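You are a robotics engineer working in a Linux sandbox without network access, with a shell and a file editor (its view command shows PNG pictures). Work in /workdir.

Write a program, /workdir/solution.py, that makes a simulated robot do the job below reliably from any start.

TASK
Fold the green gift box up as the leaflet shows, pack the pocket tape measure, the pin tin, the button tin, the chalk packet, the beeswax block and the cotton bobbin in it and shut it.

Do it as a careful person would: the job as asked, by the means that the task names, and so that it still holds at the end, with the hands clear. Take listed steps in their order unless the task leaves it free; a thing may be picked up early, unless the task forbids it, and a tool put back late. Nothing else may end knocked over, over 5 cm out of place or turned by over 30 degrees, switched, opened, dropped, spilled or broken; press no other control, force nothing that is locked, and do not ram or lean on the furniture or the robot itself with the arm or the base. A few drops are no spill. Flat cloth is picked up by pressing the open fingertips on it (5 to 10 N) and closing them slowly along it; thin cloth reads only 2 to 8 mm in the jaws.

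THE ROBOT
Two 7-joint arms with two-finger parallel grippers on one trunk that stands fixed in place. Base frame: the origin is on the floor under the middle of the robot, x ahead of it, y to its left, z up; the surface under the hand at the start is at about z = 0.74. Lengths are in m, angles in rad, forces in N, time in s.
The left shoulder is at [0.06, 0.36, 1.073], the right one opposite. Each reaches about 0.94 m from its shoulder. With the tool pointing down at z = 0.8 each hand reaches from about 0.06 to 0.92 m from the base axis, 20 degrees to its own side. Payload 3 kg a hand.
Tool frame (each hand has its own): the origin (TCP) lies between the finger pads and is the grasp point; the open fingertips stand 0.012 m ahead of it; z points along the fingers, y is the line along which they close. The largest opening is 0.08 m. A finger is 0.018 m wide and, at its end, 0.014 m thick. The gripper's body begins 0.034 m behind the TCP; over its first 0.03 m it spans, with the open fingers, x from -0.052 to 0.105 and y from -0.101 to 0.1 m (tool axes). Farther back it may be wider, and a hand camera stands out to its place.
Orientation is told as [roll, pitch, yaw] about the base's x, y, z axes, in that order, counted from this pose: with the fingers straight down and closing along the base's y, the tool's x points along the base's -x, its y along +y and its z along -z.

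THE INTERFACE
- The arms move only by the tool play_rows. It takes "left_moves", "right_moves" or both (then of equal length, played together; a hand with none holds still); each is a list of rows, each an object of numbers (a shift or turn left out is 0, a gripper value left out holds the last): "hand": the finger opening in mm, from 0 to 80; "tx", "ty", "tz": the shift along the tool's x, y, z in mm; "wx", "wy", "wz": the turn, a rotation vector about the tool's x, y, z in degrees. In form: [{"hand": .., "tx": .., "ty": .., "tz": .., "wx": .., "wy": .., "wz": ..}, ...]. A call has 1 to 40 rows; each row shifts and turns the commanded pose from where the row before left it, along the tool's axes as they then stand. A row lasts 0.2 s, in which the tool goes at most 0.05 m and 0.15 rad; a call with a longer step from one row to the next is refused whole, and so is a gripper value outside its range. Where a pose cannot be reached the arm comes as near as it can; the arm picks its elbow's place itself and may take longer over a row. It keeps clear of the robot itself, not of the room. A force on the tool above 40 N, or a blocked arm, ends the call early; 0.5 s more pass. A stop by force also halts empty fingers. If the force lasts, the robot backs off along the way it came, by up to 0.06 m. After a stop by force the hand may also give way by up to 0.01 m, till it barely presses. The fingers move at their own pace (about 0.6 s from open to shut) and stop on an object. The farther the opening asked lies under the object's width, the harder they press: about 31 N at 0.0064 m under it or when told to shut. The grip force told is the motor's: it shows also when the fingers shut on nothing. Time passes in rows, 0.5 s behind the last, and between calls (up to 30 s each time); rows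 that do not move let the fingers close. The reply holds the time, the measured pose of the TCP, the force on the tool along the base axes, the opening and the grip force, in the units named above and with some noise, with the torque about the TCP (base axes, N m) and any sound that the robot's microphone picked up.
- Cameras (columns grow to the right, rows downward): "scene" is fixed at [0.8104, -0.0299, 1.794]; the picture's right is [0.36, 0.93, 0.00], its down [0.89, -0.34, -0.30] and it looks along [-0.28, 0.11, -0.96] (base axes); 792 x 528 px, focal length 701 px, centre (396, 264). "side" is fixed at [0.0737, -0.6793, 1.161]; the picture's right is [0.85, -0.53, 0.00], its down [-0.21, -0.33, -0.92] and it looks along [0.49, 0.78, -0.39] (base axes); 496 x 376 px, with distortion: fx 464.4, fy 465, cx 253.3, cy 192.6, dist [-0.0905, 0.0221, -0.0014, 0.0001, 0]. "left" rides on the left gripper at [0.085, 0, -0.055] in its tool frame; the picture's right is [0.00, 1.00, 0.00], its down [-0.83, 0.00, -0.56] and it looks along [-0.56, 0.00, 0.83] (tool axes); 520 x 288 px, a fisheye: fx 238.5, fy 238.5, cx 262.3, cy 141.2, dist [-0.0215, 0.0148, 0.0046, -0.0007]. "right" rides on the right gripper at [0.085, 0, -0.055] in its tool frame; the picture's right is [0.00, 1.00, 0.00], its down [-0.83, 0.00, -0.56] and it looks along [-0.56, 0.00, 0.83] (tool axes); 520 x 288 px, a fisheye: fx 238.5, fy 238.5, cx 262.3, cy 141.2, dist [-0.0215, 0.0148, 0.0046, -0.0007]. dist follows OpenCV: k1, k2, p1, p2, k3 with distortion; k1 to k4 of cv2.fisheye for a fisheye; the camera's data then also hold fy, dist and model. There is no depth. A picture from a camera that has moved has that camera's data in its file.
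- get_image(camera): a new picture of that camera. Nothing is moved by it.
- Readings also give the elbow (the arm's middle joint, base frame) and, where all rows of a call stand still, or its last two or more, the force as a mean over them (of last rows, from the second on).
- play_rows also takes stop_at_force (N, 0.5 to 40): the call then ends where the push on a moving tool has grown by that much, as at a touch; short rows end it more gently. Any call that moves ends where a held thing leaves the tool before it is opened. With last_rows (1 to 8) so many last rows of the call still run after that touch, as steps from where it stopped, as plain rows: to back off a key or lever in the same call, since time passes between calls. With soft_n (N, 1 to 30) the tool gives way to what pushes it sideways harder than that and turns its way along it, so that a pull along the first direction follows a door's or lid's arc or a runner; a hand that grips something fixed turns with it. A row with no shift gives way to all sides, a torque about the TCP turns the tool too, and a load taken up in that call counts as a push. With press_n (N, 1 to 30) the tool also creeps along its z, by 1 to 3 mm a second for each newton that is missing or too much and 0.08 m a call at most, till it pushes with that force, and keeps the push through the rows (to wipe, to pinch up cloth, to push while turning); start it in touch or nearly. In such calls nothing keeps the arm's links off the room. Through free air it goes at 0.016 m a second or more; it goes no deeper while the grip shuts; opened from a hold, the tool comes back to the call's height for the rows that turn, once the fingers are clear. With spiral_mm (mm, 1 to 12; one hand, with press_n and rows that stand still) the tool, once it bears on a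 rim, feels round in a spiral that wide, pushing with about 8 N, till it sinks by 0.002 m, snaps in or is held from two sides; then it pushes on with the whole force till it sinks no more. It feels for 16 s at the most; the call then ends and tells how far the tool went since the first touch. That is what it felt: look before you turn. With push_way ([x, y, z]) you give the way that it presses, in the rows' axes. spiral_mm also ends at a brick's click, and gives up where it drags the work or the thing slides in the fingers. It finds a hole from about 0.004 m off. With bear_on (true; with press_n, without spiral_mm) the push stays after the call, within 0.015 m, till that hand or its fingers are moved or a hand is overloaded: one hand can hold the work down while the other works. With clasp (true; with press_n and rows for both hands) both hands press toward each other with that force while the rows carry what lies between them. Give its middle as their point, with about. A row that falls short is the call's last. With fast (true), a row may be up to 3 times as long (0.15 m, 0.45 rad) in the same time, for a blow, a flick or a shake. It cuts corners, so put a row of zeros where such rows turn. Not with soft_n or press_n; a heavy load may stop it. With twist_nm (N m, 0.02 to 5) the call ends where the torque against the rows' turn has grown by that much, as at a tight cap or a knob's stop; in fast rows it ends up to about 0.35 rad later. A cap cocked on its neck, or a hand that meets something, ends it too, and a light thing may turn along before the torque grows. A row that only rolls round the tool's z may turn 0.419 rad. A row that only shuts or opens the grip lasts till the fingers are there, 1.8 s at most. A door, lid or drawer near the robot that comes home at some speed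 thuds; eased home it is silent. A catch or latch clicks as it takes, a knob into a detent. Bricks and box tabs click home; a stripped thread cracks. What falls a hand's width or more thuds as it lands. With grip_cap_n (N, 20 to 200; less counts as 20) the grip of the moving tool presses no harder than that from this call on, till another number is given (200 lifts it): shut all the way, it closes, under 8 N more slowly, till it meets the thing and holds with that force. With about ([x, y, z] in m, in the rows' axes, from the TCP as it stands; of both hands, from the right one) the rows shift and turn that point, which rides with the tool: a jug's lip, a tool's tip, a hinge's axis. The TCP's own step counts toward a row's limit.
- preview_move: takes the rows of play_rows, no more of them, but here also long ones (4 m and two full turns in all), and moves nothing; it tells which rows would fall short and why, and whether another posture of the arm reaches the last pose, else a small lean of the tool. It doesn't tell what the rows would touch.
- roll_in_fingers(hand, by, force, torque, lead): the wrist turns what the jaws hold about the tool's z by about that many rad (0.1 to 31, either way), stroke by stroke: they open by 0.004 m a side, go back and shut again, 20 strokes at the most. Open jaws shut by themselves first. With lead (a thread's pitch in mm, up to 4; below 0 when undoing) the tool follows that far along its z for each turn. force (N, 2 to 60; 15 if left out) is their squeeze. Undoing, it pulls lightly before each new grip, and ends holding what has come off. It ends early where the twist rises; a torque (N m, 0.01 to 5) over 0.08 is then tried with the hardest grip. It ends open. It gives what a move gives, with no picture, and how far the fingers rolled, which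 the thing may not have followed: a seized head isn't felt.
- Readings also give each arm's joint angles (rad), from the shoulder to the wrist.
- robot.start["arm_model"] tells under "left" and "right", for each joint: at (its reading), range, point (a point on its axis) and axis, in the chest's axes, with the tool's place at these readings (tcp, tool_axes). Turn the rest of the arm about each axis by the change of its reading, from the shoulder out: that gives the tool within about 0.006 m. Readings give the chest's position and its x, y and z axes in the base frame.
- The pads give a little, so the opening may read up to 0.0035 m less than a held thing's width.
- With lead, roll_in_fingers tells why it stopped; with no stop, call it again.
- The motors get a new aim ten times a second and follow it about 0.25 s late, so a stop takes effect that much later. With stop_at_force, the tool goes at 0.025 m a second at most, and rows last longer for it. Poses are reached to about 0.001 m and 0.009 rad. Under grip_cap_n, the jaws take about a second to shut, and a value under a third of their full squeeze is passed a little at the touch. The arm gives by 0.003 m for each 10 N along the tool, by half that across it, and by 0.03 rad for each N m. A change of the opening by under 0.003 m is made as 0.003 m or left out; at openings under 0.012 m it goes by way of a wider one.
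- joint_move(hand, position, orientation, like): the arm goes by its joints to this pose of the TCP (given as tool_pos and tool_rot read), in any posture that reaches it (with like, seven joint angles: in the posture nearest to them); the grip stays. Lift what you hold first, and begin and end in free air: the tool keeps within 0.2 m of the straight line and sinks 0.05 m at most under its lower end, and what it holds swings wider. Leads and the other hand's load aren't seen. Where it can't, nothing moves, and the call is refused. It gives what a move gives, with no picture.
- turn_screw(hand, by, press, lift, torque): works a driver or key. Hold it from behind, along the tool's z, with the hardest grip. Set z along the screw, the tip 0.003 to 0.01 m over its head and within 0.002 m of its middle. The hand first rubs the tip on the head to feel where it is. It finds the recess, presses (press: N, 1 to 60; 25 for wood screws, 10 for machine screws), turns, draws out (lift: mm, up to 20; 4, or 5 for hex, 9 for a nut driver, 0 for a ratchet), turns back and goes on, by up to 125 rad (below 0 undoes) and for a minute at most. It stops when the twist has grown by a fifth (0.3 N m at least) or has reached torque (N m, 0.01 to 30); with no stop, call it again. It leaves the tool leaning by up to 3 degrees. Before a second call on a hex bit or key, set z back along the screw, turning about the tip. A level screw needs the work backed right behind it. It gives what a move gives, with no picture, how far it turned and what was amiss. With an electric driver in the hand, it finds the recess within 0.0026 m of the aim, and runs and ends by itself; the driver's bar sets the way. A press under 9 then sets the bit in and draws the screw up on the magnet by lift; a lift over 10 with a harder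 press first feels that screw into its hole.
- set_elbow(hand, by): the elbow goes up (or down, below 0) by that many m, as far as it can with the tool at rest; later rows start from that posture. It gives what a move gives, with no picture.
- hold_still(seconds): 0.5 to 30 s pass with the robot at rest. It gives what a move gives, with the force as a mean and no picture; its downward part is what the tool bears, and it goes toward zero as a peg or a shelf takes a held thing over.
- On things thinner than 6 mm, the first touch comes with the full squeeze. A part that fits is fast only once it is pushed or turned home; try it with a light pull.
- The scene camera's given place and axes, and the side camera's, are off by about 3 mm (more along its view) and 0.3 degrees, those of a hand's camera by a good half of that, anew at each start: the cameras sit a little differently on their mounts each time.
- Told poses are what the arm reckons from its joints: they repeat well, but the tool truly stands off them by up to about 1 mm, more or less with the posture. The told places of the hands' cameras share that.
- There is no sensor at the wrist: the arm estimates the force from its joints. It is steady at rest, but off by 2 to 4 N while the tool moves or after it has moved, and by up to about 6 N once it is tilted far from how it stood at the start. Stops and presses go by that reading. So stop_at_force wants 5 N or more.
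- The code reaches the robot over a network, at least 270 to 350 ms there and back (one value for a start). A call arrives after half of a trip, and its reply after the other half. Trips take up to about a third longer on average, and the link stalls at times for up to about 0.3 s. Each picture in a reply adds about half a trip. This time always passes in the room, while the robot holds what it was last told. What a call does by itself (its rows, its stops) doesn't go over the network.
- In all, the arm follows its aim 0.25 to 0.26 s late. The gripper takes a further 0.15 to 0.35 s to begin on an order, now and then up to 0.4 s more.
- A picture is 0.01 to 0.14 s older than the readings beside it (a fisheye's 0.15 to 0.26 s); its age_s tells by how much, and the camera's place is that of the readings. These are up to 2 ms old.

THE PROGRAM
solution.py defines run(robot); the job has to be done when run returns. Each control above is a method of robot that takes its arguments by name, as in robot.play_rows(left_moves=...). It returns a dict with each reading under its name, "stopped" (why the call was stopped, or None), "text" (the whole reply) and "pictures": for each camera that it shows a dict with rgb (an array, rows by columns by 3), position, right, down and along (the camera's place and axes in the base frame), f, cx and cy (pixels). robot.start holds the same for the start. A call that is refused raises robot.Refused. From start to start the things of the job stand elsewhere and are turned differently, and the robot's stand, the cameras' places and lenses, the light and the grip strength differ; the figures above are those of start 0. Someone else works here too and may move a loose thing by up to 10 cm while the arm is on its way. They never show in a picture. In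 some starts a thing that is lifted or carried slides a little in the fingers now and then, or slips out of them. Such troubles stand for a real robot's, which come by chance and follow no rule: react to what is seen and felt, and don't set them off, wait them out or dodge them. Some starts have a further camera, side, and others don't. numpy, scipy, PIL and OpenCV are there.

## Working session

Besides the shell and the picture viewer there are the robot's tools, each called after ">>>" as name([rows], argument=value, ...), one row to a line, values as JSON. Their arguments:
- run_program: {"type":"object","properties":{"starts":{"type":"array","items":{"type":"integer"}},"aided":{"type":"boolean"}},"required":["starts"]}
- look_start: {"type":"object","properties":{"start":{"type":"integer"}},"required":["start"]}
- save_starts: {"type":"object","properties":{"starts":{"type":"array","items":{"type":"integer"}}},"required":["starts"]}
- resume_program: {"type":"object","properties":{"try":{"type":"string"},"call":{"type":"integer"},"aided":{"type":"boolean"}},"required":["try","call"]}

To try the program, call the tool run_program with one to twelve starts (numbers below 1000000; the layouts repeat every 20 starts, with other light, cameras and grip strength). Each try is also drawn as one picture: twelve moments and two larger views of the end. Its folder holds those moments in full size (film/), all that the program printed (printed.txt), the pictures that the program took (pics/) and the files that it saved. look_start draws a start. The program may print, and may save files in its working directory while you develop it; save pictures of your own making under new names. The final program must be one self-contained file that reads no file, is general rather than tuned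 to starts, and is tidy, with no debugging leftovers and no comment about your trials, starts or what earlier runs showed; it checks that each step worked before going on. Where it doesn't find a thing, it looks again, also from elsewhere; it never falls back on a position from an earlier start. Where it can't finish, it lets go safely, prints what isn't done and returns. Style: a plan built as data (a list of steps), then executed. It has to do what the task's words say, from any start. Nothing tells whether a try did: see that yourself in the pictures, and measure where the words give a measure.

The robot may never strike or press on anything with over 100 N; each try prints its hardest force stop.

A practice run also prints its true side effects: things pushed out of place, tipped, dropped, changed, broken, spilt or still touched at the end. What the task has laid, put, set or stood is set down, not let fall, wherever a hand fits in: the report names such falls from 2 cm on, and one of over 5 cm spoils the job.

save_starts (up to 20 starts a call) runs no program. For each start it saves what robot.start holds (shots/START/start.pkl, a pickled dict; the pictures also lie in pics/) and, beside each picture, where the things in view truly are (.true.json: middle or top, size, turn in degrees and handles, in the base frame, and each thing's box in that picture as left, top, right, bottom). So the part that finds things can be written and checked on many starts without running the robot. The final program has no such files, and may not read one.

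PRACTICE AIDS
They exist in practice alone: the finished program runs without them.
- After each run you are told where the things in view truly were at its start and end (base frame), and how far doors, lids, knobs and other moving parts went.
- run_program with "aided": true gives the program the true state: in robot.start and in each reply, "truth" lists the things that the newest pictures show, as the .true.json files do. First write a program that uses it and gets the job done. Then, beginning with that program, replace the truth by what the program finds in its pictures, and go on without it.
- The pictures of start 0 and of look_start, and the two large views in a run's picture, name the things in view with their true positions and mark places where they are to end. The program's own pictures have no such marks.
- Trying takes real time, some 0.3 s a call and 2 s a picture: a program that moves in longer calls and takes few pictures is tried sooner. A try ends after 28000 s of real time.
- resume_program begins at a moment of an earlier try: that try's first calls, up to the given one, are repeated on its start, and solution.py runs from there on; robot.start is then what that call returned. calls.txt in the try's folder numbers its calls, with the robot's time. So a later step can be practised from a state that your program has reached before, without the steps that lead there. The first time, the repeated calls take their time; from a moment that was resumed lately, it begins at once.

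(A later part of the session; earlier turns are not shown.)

View /workdir/tmp/a.png

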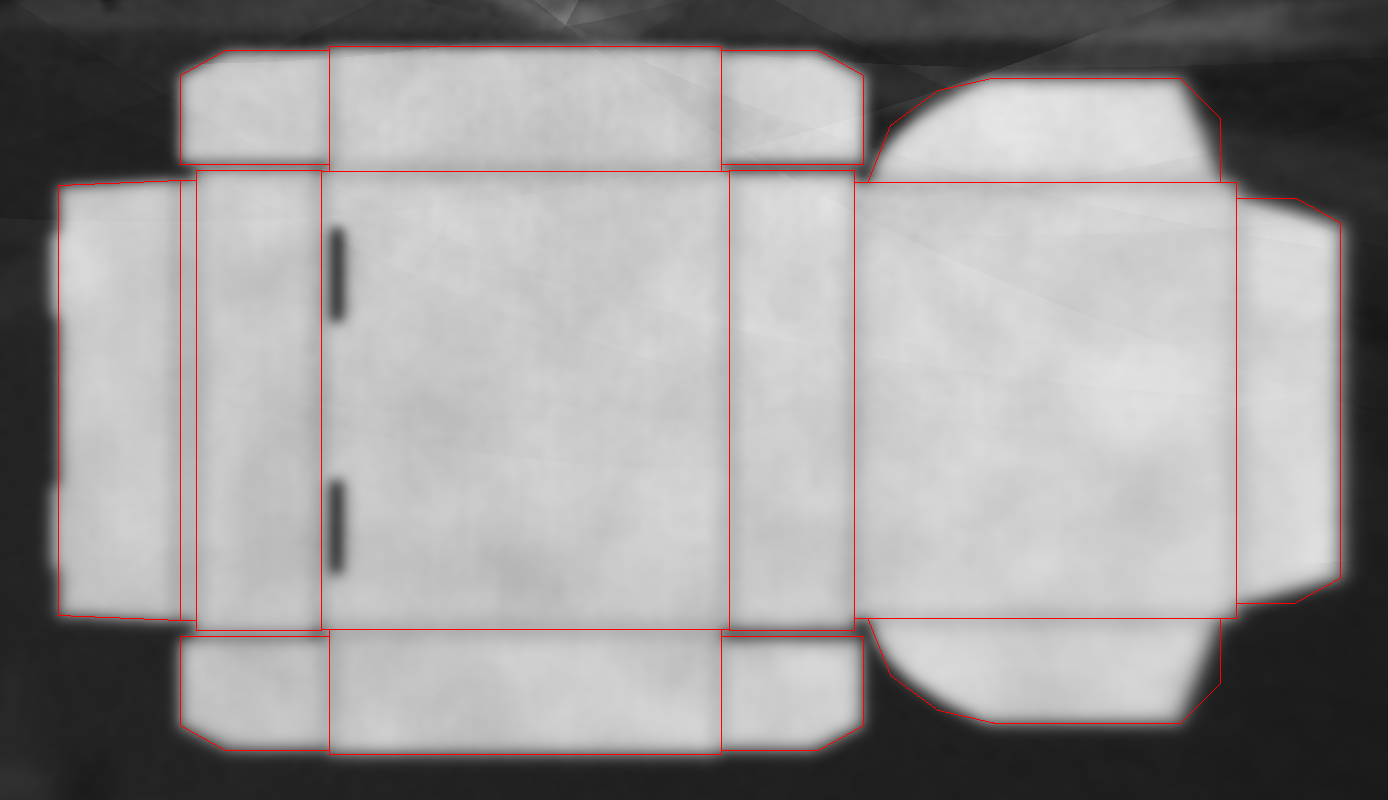

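```bash
cd /workdir; cat src/p1_base.py src/p2_model.py src/p3_view.py
```

```text
"""Folds the green gift box, packs the six sewing things in it and shuts it.

Lengths are in mm and angles in degrees, except where they pass to or from the robot.
The box frame has its origin under the middle of the box's floor, Y toward the lid, X across and Z up.
"""
from dataclasses import dataclass, field, replace

import cv2
import numpy as np
from scipy.ndimage import map_coordinates
from scipy.spatial.transform import Rotation

TABLE = 740.0
EX, EY, EZ = np.eye(3)


class Trouble(Exception):
    """A step did not work."""


def turn(axis, degrees):
    return Rotation.from_rotvec(np.radians(degrees) * np.asarray(axis, float)).as_matrix()


def cos(degrees):
    return np.cos(np.radians(degrees))


def sin(degrees):
    return np.sin(np.radians(degrees))


def wrap(degrees, period=360):
    return (degrees + period / 2) % period - period / 2


def sweep(start, end, step):
    """Values from start to end, both included, at most step apart."""
    return np.linspace(start, end, int(np.ceil(abs(end - start) / step)) + 1)


# ---------------------------------------------------------------- the box

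CARD = 3.0
FLOOR_X, FLOOR_Y = 91.5, 81.6       # creases round the floor
WALL = 50.0                         # height of the walls
EAR_Y = 78.4                        # creases of the ears
LID_X, LID_Y, FLAP_Y = 87.2, 131.7, 284.5
WING, FLAP, FRONT = 41.8, 41.5, 105.4       # lengths from crease to free edge


@dataclass
class Panel:
    parent: str
    hinge: tuple        # a point of the crease in the flat blank
    out: tuple          # the way in which the panel leaves the crease
    outline: list       # anticlockwise


def make_panels():
    def across(*half):
        return list(half) + [(-x, y) for x, y in reversed(half)]

    panels = {
        'floor': Panel(None, (0, 0), (0, 1), across((FLOOR_X, -FLOOR_Y), (FLOOR_X, FLOOR_Y))),
        'front wall': Panel('floor', (0, -FLOOR_Y), (0, -1), across((92, -131.5), (92, -FLOOR_Y))),
        'wall top': Panel('front wall', (0, -131.5), (0, -1), across((88, -138.2), (88, -131.5))),
        'inner wall': Panel('wall top', (0, -138.2), (0, -1), across((86, -187), (88, -138.2))),
        'back wall': Panel('floor', (0, FLOOR_Y), (0, 1), across((92, FLOOR_Y), (92, LID_Y))),
        'lid': Panel('back wall', (0, LID_Y), (0, 1), across((LID_X, LID_Y), (LID_X, FLAP_Y))),
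        'flap': Panel('lid', (0, FLAP_Y), (0, 1), across((81, FLAP_Y), (81, 308), (71, 326))),
    }
    for s, side in ((1, 'far'), (-1, 'near')):
        def mirrored(*points):
            return [(s * x, y) for x, y in points[::s]]

        wall = f'{side} side'
        panels[wall] = Panel('floor', (s * FLOOR_X, 0), (s, 0), mirrored(
            (FLOOR_X, -EAR_Y), (141.5, -EAR_Y), (141.5, EAR_Y), (FLOOR_X, EAR_Y)))
        panels[f'{side} front ear'] = Panel(wall, (0, -EAR_Y), (0, -1), mirrored(
            (94.5, -138), (130, -138), (140, -120), (140, -EAR_Y), (94.5, -EAR_Y)))
        panels[f'{side} back ear'] = Panel(wall, (0, EAR_Y), (0, 1), mirrored(
            (94.5, EAR_Y), (140, EAR_Y), (140, 117), (130, 135), (94.5, 135)))
        panels[f'{side} wing'] = Panel('lid', (s * LID_X, 0), (s, 0), mirrored(
            (LID_X, 137), (110, 146), (124, 165), (129, 187), (129, 262), (113, 278), (LID_X, 278)))
    return panels


PANELS = make_panels()


@dataclass
class Box:
    """Where the box stands and how far each crease is folded."""
    x: float
    y: float
    yaw: float
    fold: dict = field(default_factory=dict)

    @property
    def axes(self):
        return turn(EZ, self.yaw)

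    def to_base(self, points):
        return np.asarray(points, float) @ self.axes.T + (self.x, self.y, TABLE)

    def to_box(self, points):
        return (np.asarray(points, float) - (self.x, self.y, TABLE)) @ self.axes

    def folded(self, angles):
        return replace(self, fold={**self.fold, **angles})

    def frames(self):
        """For each panel, the turn and shift that take it from the flat blank to the base frame."""
        frames = {None: (self.axes, np.array([self.x, self.y, TABLE]))}
        for name, panel in PANELS.items():
            rot = turn(np.cross([*panel.out, 0], EZ), self.fold.get(name, 0))
            hinge = np.array([*panel.hinge, CARD / 2])
            parent_rot, parent_shift = frames[panel.parent]
            frames[name] = parent_rot @ rot, parent_rot @ (hinge - rot @ hinge) + parent_shift
        return frames

    def place(self, names, points):
        """Base-frame places of points of the flat blank, each riding on its named panel."""
        placed = np.empty_like(points)
        for name, (rot, shift) in self.frames().items():
            placed[names == name] = points[names == name] @ rot.T + shift
        return placed

    def first_hit(self, eye, rays):
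        """How many lengths along each ray from the eye the card is met; inf where it is not."""
        first = np.full(len(rays), np.inf)
        frames = self.frames()
        for name, panel in PANELS.items():
            rot, shift = frames[name]
            start, way = (eye - shift) @ rot, rays @ rot
            corners = np.array(panel.outline)
            sides = np.roll(corners, -1, 0) - corners
            for face in (0, CARD):
                depth = (face - start[2]) / (way[:, 2] + 1e-12)
                to = (start[:2] + depth[:, None] * way[:, :2])[:, None] - corners
                inside = (sides[:, 0] * to[..., 1] >= sides[:, 1] * to[..., 0]).all(1) & (depth > 0)
                first[inside] = np.minimum(first, depth)[inside]
        return first

    def rim(self, eye, only=PANELS, step=5):
        """Points along the panels' outlines, on the faces turned to the eye: names, points and outward ways."""
        names, points, ways = [], [], []
        frames = self.frames()
        for name in only:
            rot, shift = frames[name]
            face = CARD if ((eye - shift) @ rot)[2] > CARD / 2 else 0
            corners = np.array([(x, y, face) for x, y in PANELS[name].outline], float)
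            for a, b in zip(corners, np.roll(corners, -1, 0)):
                length = np.linalg.norm(b - a)
                for along in np.arange(3 + (length - 6) % step / 2, length - 2.9, step):
                    names.append(name)
                    points.append(a + (b - a) * along / length)
                    ways.append(np.cross((b - a) / length, EZ))
        return np.array(names), np.array(points), np.array(ways)


# ---------------------------------------------------------------- pictures

class View:
    """One picture and its camera. mount corrects the camera's told place (mm) and axes (degrees)."""

    def __init__(self, picture, mount=np.zeros(6)):
        self.picture = picture
        self.rgb = np.asarray(picture['rgb'], np.float32)
        red, green, blue = np.moveaxis(cv2.GaussianBlur(self.rgb, (0, 0), 0.7), 2, 0)
        self.green = green - (red + blue) / 2
        self.is_card = np.clip(((green - np.maximum(red, blue)) / (green + 8) - 0.08) / 0.12, 0, 1)
        self.free = np.ones(self.green.shape, np.uint8)
        self.free[cv2.dilate((self.rgb.max(2) < 6).astype(np.uint8), np.ones((3, 3))) > 0] = 0
        self.remount(mount)

    def remount(self, mount):
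        told = np.array([self.picture[k] for k in ('right', 'down', 'along')], float)
        self.eye = 1000 * np.asarray(self.picture['position']) + mount[:3] @ told
        self.axes = turn(mount[3:], 1) @ told

    def project(self, points):
        p = self.picture
        x, y, z = np.moveaxis((np.asarray(points, float) - self.eye) @ self.axes.T, -1, 0)
        if p.get('model') == 'fisheye':
            r = np.hypot(x, y) + 1e-9
            angle = np.minimum(np.arctan2(r, z), 1.5)
            scale = angle * np.polyval([*p['dist'][::-1], 1], angle ** 2) / r
            u, v = x * scale, y * scale
        else:
            u, v = x / np.maximum(z, 1), y / np.maximum(z, 1)
            if 'dist' in p:
                k1, k2, p1, p2, k3 = p['dist']
                r2 = np.minimum(u * u + v * v, 1.5)
                scale = np.polyval([k3, k2, k1, 1], r2)
                u, v = (u * scale + 2 * p1 * u * v + p2 * (r2 + 2 * u * u),
                        v * scale + p1 * (r2 + 2 * v * v) + 2 * p2 * u * v)
        return np.stack([p['f'] * u + p['cx'], p.get('fy', p['f']) * v + p['cy']], -1)

    @staticmethod
    def sample(image, pixels, outside=0):
        return map_coordinates(image, [pixels[..., 1], pixels[..., 0]], float, order=1, cval=outside)

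    def shows(self, pixels):
        return self.sample(self.free, pixels) > 0.99

    def hide(self, corners):
        """Marks what lies behind the convex body with these corners as not seen."""
        corners = np.asarray(corners)
        steps = np.linspace(0, 1, 7)[:, None, None, None]
        points = (corners[:, None] * steps + corners * (1 - steps)).reshape(-1, 3)
        points = points[(points - self.eye) @ self.axes[2] > 5]
        if len(points) > 2:
            hull = cv2.convexHull(np.clip(self.project(points), -3000, 3000).astype(np.int32))
            cv2.fillConvexPoly(self.free, hull, 0)

    def from_above(self, grid):
        """The picture's colours at a grid of points, and where they are seen."""
        pixels = self.project(grid).astype(np.float32)
        return cv2.remap(self.rgb, pixels[..., 0], pixels[..., 1], cv2.INTER_LINEAR), self.shows(pixels)


def level_grid(x0, x1, y0, y1, z, step):
    xs, ys = np.meshgrid(np.arange(x0, x1, step), np.arange(y0, y1, step), indexing='ij')
    return np.stack([xs, ys, np.full(xs.shape, z)], -1).astype(float)


# ---------------------------------------------------------------- finding the box

def rim_pixels(view, box, names, points, ways):
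    """Pixels of rim points, and the unit normals that lead out of their panels in the picture."""
    pixels = view.project(box.place(names, points))
    along = view.project(box.place(names, points + np.cross(EZ, ways))) - pixels
    out = view.project(box.place(names, points + ways)) - pixels
    normals = along[:, ::-1] * (1, -1) / (np.linalg.norm(along, axis=1, keepdims=True) + 1e-9)
    return pixels, normals * np.sign((normals * out).sum(1))[:, None]


def silhouette(view, box):
    """The rim points at which the card ends against what lies behind the box."""
    names, points, ways = box.rim(view.eye)
    pixels, normals = rim_pixels(view, box, names, points, ways)
    rays = box.place(names, points) - view.eye
    across = np.cross(box.place(names, points + np.cross(EZ, ways)) - view.eye - rays, rays)
    across *= (np.linalg.norm(rays, axis=1) / view.picture['f'] / np.linalg.norm(across, axis=1))[:, None]
    across *= np.sign(((view.project(view.eye + rays + across) - pixels) * normals).sum(1))[:, None]
    keep = view.shows(pixels - 3 * normals) & view.shows(pixels + 3 * normals)
    keep &= box.first_hit(view.eye, rays - 0.3 * across) > 0.97
    keep &= np.isfinite(box.first_hit(view.eye, rays - 3 * across))
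    for gap in (3, 6):
        keep &= np.isinf(box.first_hit(view.eye, rays + gap * across))
    return names[keep], points[keep], ways[keep]


def find_edges(view, pixels, normals, reach):
    """How far along each normal the green ends, in pixels; nan where it doesn't within reach."""
    steps = np.arange(-reach - 3, reach + 3.01, 0.25)
    lines = pixels[:, None] + steps[:, None] * normals[:, None]
    green, card = view.sample(view.green, lines), view.sample(view.is_card, lines)
    middle = slice(12, -12)
    fall = (green[:, 8:-16] - green[:, 16:-8]) * (card[:, :-24] > 0.6) * (card[:, 24:] < 0.4)
    best = fall.argmax(1)
    near = np.clip(best[:, None] + np.arange(-6, 7), 0, fall.shape[1] - 1)
    weight = np.maximum(np.take_along_axis(fall, near, 1) - 0.5 * fall.max(1, keepdims=True), 0) + 1e-9
    offsets = (steps[middle][near] * weight).sum(1) / weight.sum(1)
    return np.where((fall.max(1) > 4) & (abs(offsets) < reach - 0.3), offsets, np.nan)


def fit_box(views, box, creases=(), mounts=None, reaches=(9, 6, 4, 3, 3)):
    """Fits the box's place, the named creases and, given mounts, one camera's mount to the views' edges.

    Returns the box and the share of its silhouette that was found where it should be.
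    """
    guess = np.array([box.x, box.y, box.yaw, *(box.fold.get(c, 0) for c in creases),
                      *(() if mounts is None else mounts)])
    spread = np.array([15, 15, 5] + [12] * len(creases) + ([] if mounts is None else [1.5, 1.5, 2.5, 0.2, 0.2, 0.2]))
    prior = guess.copy()

    def state(values):
        for view in views if mounts is not None else ():
            view.remount(values[-6:])
        return replace(box, x=values[0], y=values[1], yaw=values[2]).folded(dict(zip(creases, values[3:])))

    share = 0
    for reach in reaches:
        now, matches, expected = state(guess), [], 0
        for view in views:
            names, points, ways = silhouette(view, now)
            expected += len(names)
            pixels, normals = rim_pixels(view, now, names, points, ways)
            offsets = find_edges(view, pixels, normals, reach)
            ok = np.isfinite(offsets)
            matches.append((view, names[ok], points[ok], (pixels + offsets[:, None] * normals)[ok], normals[ok]))

        def misses(values):
            trial = state(values)
            return np.concatenate([((view.project(trial.place(names, points)) - edges) * normals).sum(1)
                                   for view, names, points, edges, normals in matches])

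        miss = misses(guess)
        if len(miss) < 15:
            return box, 0
        slope = np.column_stack([(misses(guess + 0.01 * unit) - miss) / 0.01 for unit in np.eye(len(guess))])
        step = np.zeros(len(guess))
        for scale in (reach, reach / 2, reach / 3, reach / 4):
            weight = 0.15 / (1 + ((miss + slope @ step) / scale) ** 2) ** 2
            step = np.linalg.solve(slope.T @ (weight[:, None] * slope) + np.diag(spread ** -2.0),
                                   (prior - guess) / spread ** 2 - slope.T @ (weight * miss))
        guess += step
        share = (abs(miss + slope @ step) < 2).sum() / max(expected, 40)
    if mounts is not None:
        mounts[:] = guess[-6:]
    return state(guess), share


def search_box(view, box, span, turn_span):
    """The place within span and turn_span of the box at which its shape fits the picture best."""
    names, points, ways = box.rim(view.eye, step=14)
    inner = box.place(names, points - 7 * ways)
    outer = box.place(names, points + 14 * ways)
    outer = outer[np.isinf(box.first_hit(view.eye, outer - view.eye))]
    evidence = np.where(view.free > 0, view.is_card - 0.5, 0)
    local = box.to_box(np.vstack([inner, outer]))
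    weight = np.r_[np.full(len(inner), 1 / len(inner)), np.full(len(outer), -1 / len(outer))]
    for step, turn_step in ((max(span / 10, 4), 4), (3, 1.5)):
        shifts = level_grid(-span, span + 1, -span, span + 1, 0, step).reshape(-1, 1, 3)
        found = []
        for yaw in box.yaw + sweep(-turn_span, turn_span, turn_step):
            pixels = view.project(replace(box, yaw=yaw).to_base(local) + shifts)
            scores = view.sample(evidence, pixels) @ weight
            found.append((scores.max(), *shifts[scores.argmax(), 0, :2], yaw))
        score, dx, dy, yaw = max(found)
        box, span, turn_span = replace(box, x=box.x + dx, y=box.y + dy, yaw=yaw), step, turn_step
    return box, score


def find_blank(view):
    """The flat blank, from the largest green patch on the table; None if there is none."""
    step = 4
    grid = level_grid(150, 1000, -600, 800, TABLE + CARD, step)
    pixels = view.project(grid)
    green = ((view.sample(view.is_card, pixels) > 0.5) & view.shows(pixels)).astype(np.uint8)
    count, labels, stats, _ = cv2.connectedComponentsWithStats(cv2.morphologyEx(green, cv2.MORPH_OPEN, np.ones((5, 5))))
    if count < 2 or stats[1:, cv2.CC_STAT_AREA].max() * step ** 2 < 30000:
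        return None
    points = grid[labels == 1 + stats[1:, cv2.CC_STAT_AREA].argmax()][:, :2]
    long_way = np.linalg.eigh(np.cov(points.T))[1][:, 1]
    found = []
    for way in (long_way, -long_way):
        x, y = points.mean(0) - 60 * way
        found.append(search_box(view, Box(x, y, np.degrees(np.arctan2(-way[0], way[1]))), 70, 20))
    return max(found, key=lambda pair: pair[1])[0]


def measure_crease(view, box, name, angles):
    """The angle, of those given, at which the panel's free edges show best, and how well they show (0 to 1)."""
    panel = PANELS[name]
    scores = []
    for angle in angles:
        trial = box.folded({name: angle})
        names, points, ways = trial.rim(view.eye, [name], 3)
        free = (points[:, :2] - panel.hinge) @ panel.out > 12
        rays = trial.place(names, points - ways) - view.eye
        pixels, normals = rim_pixels(view, trial, names, points, ways)
        seen = free & (trial.first_hit(view.eye, rays) > 0.96) & view.shows(pixels)
        inside, outside = (view.sample(view.is_card, pixels + gap * normals) for gap in (-2.5, 1.2))
        scores.append(((inside - outside) * seen).sum() / max(seen.sum(), 0.5 * free.sum()))
    best = np.argmax(scores)
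    return angles[best], scores[best]
```

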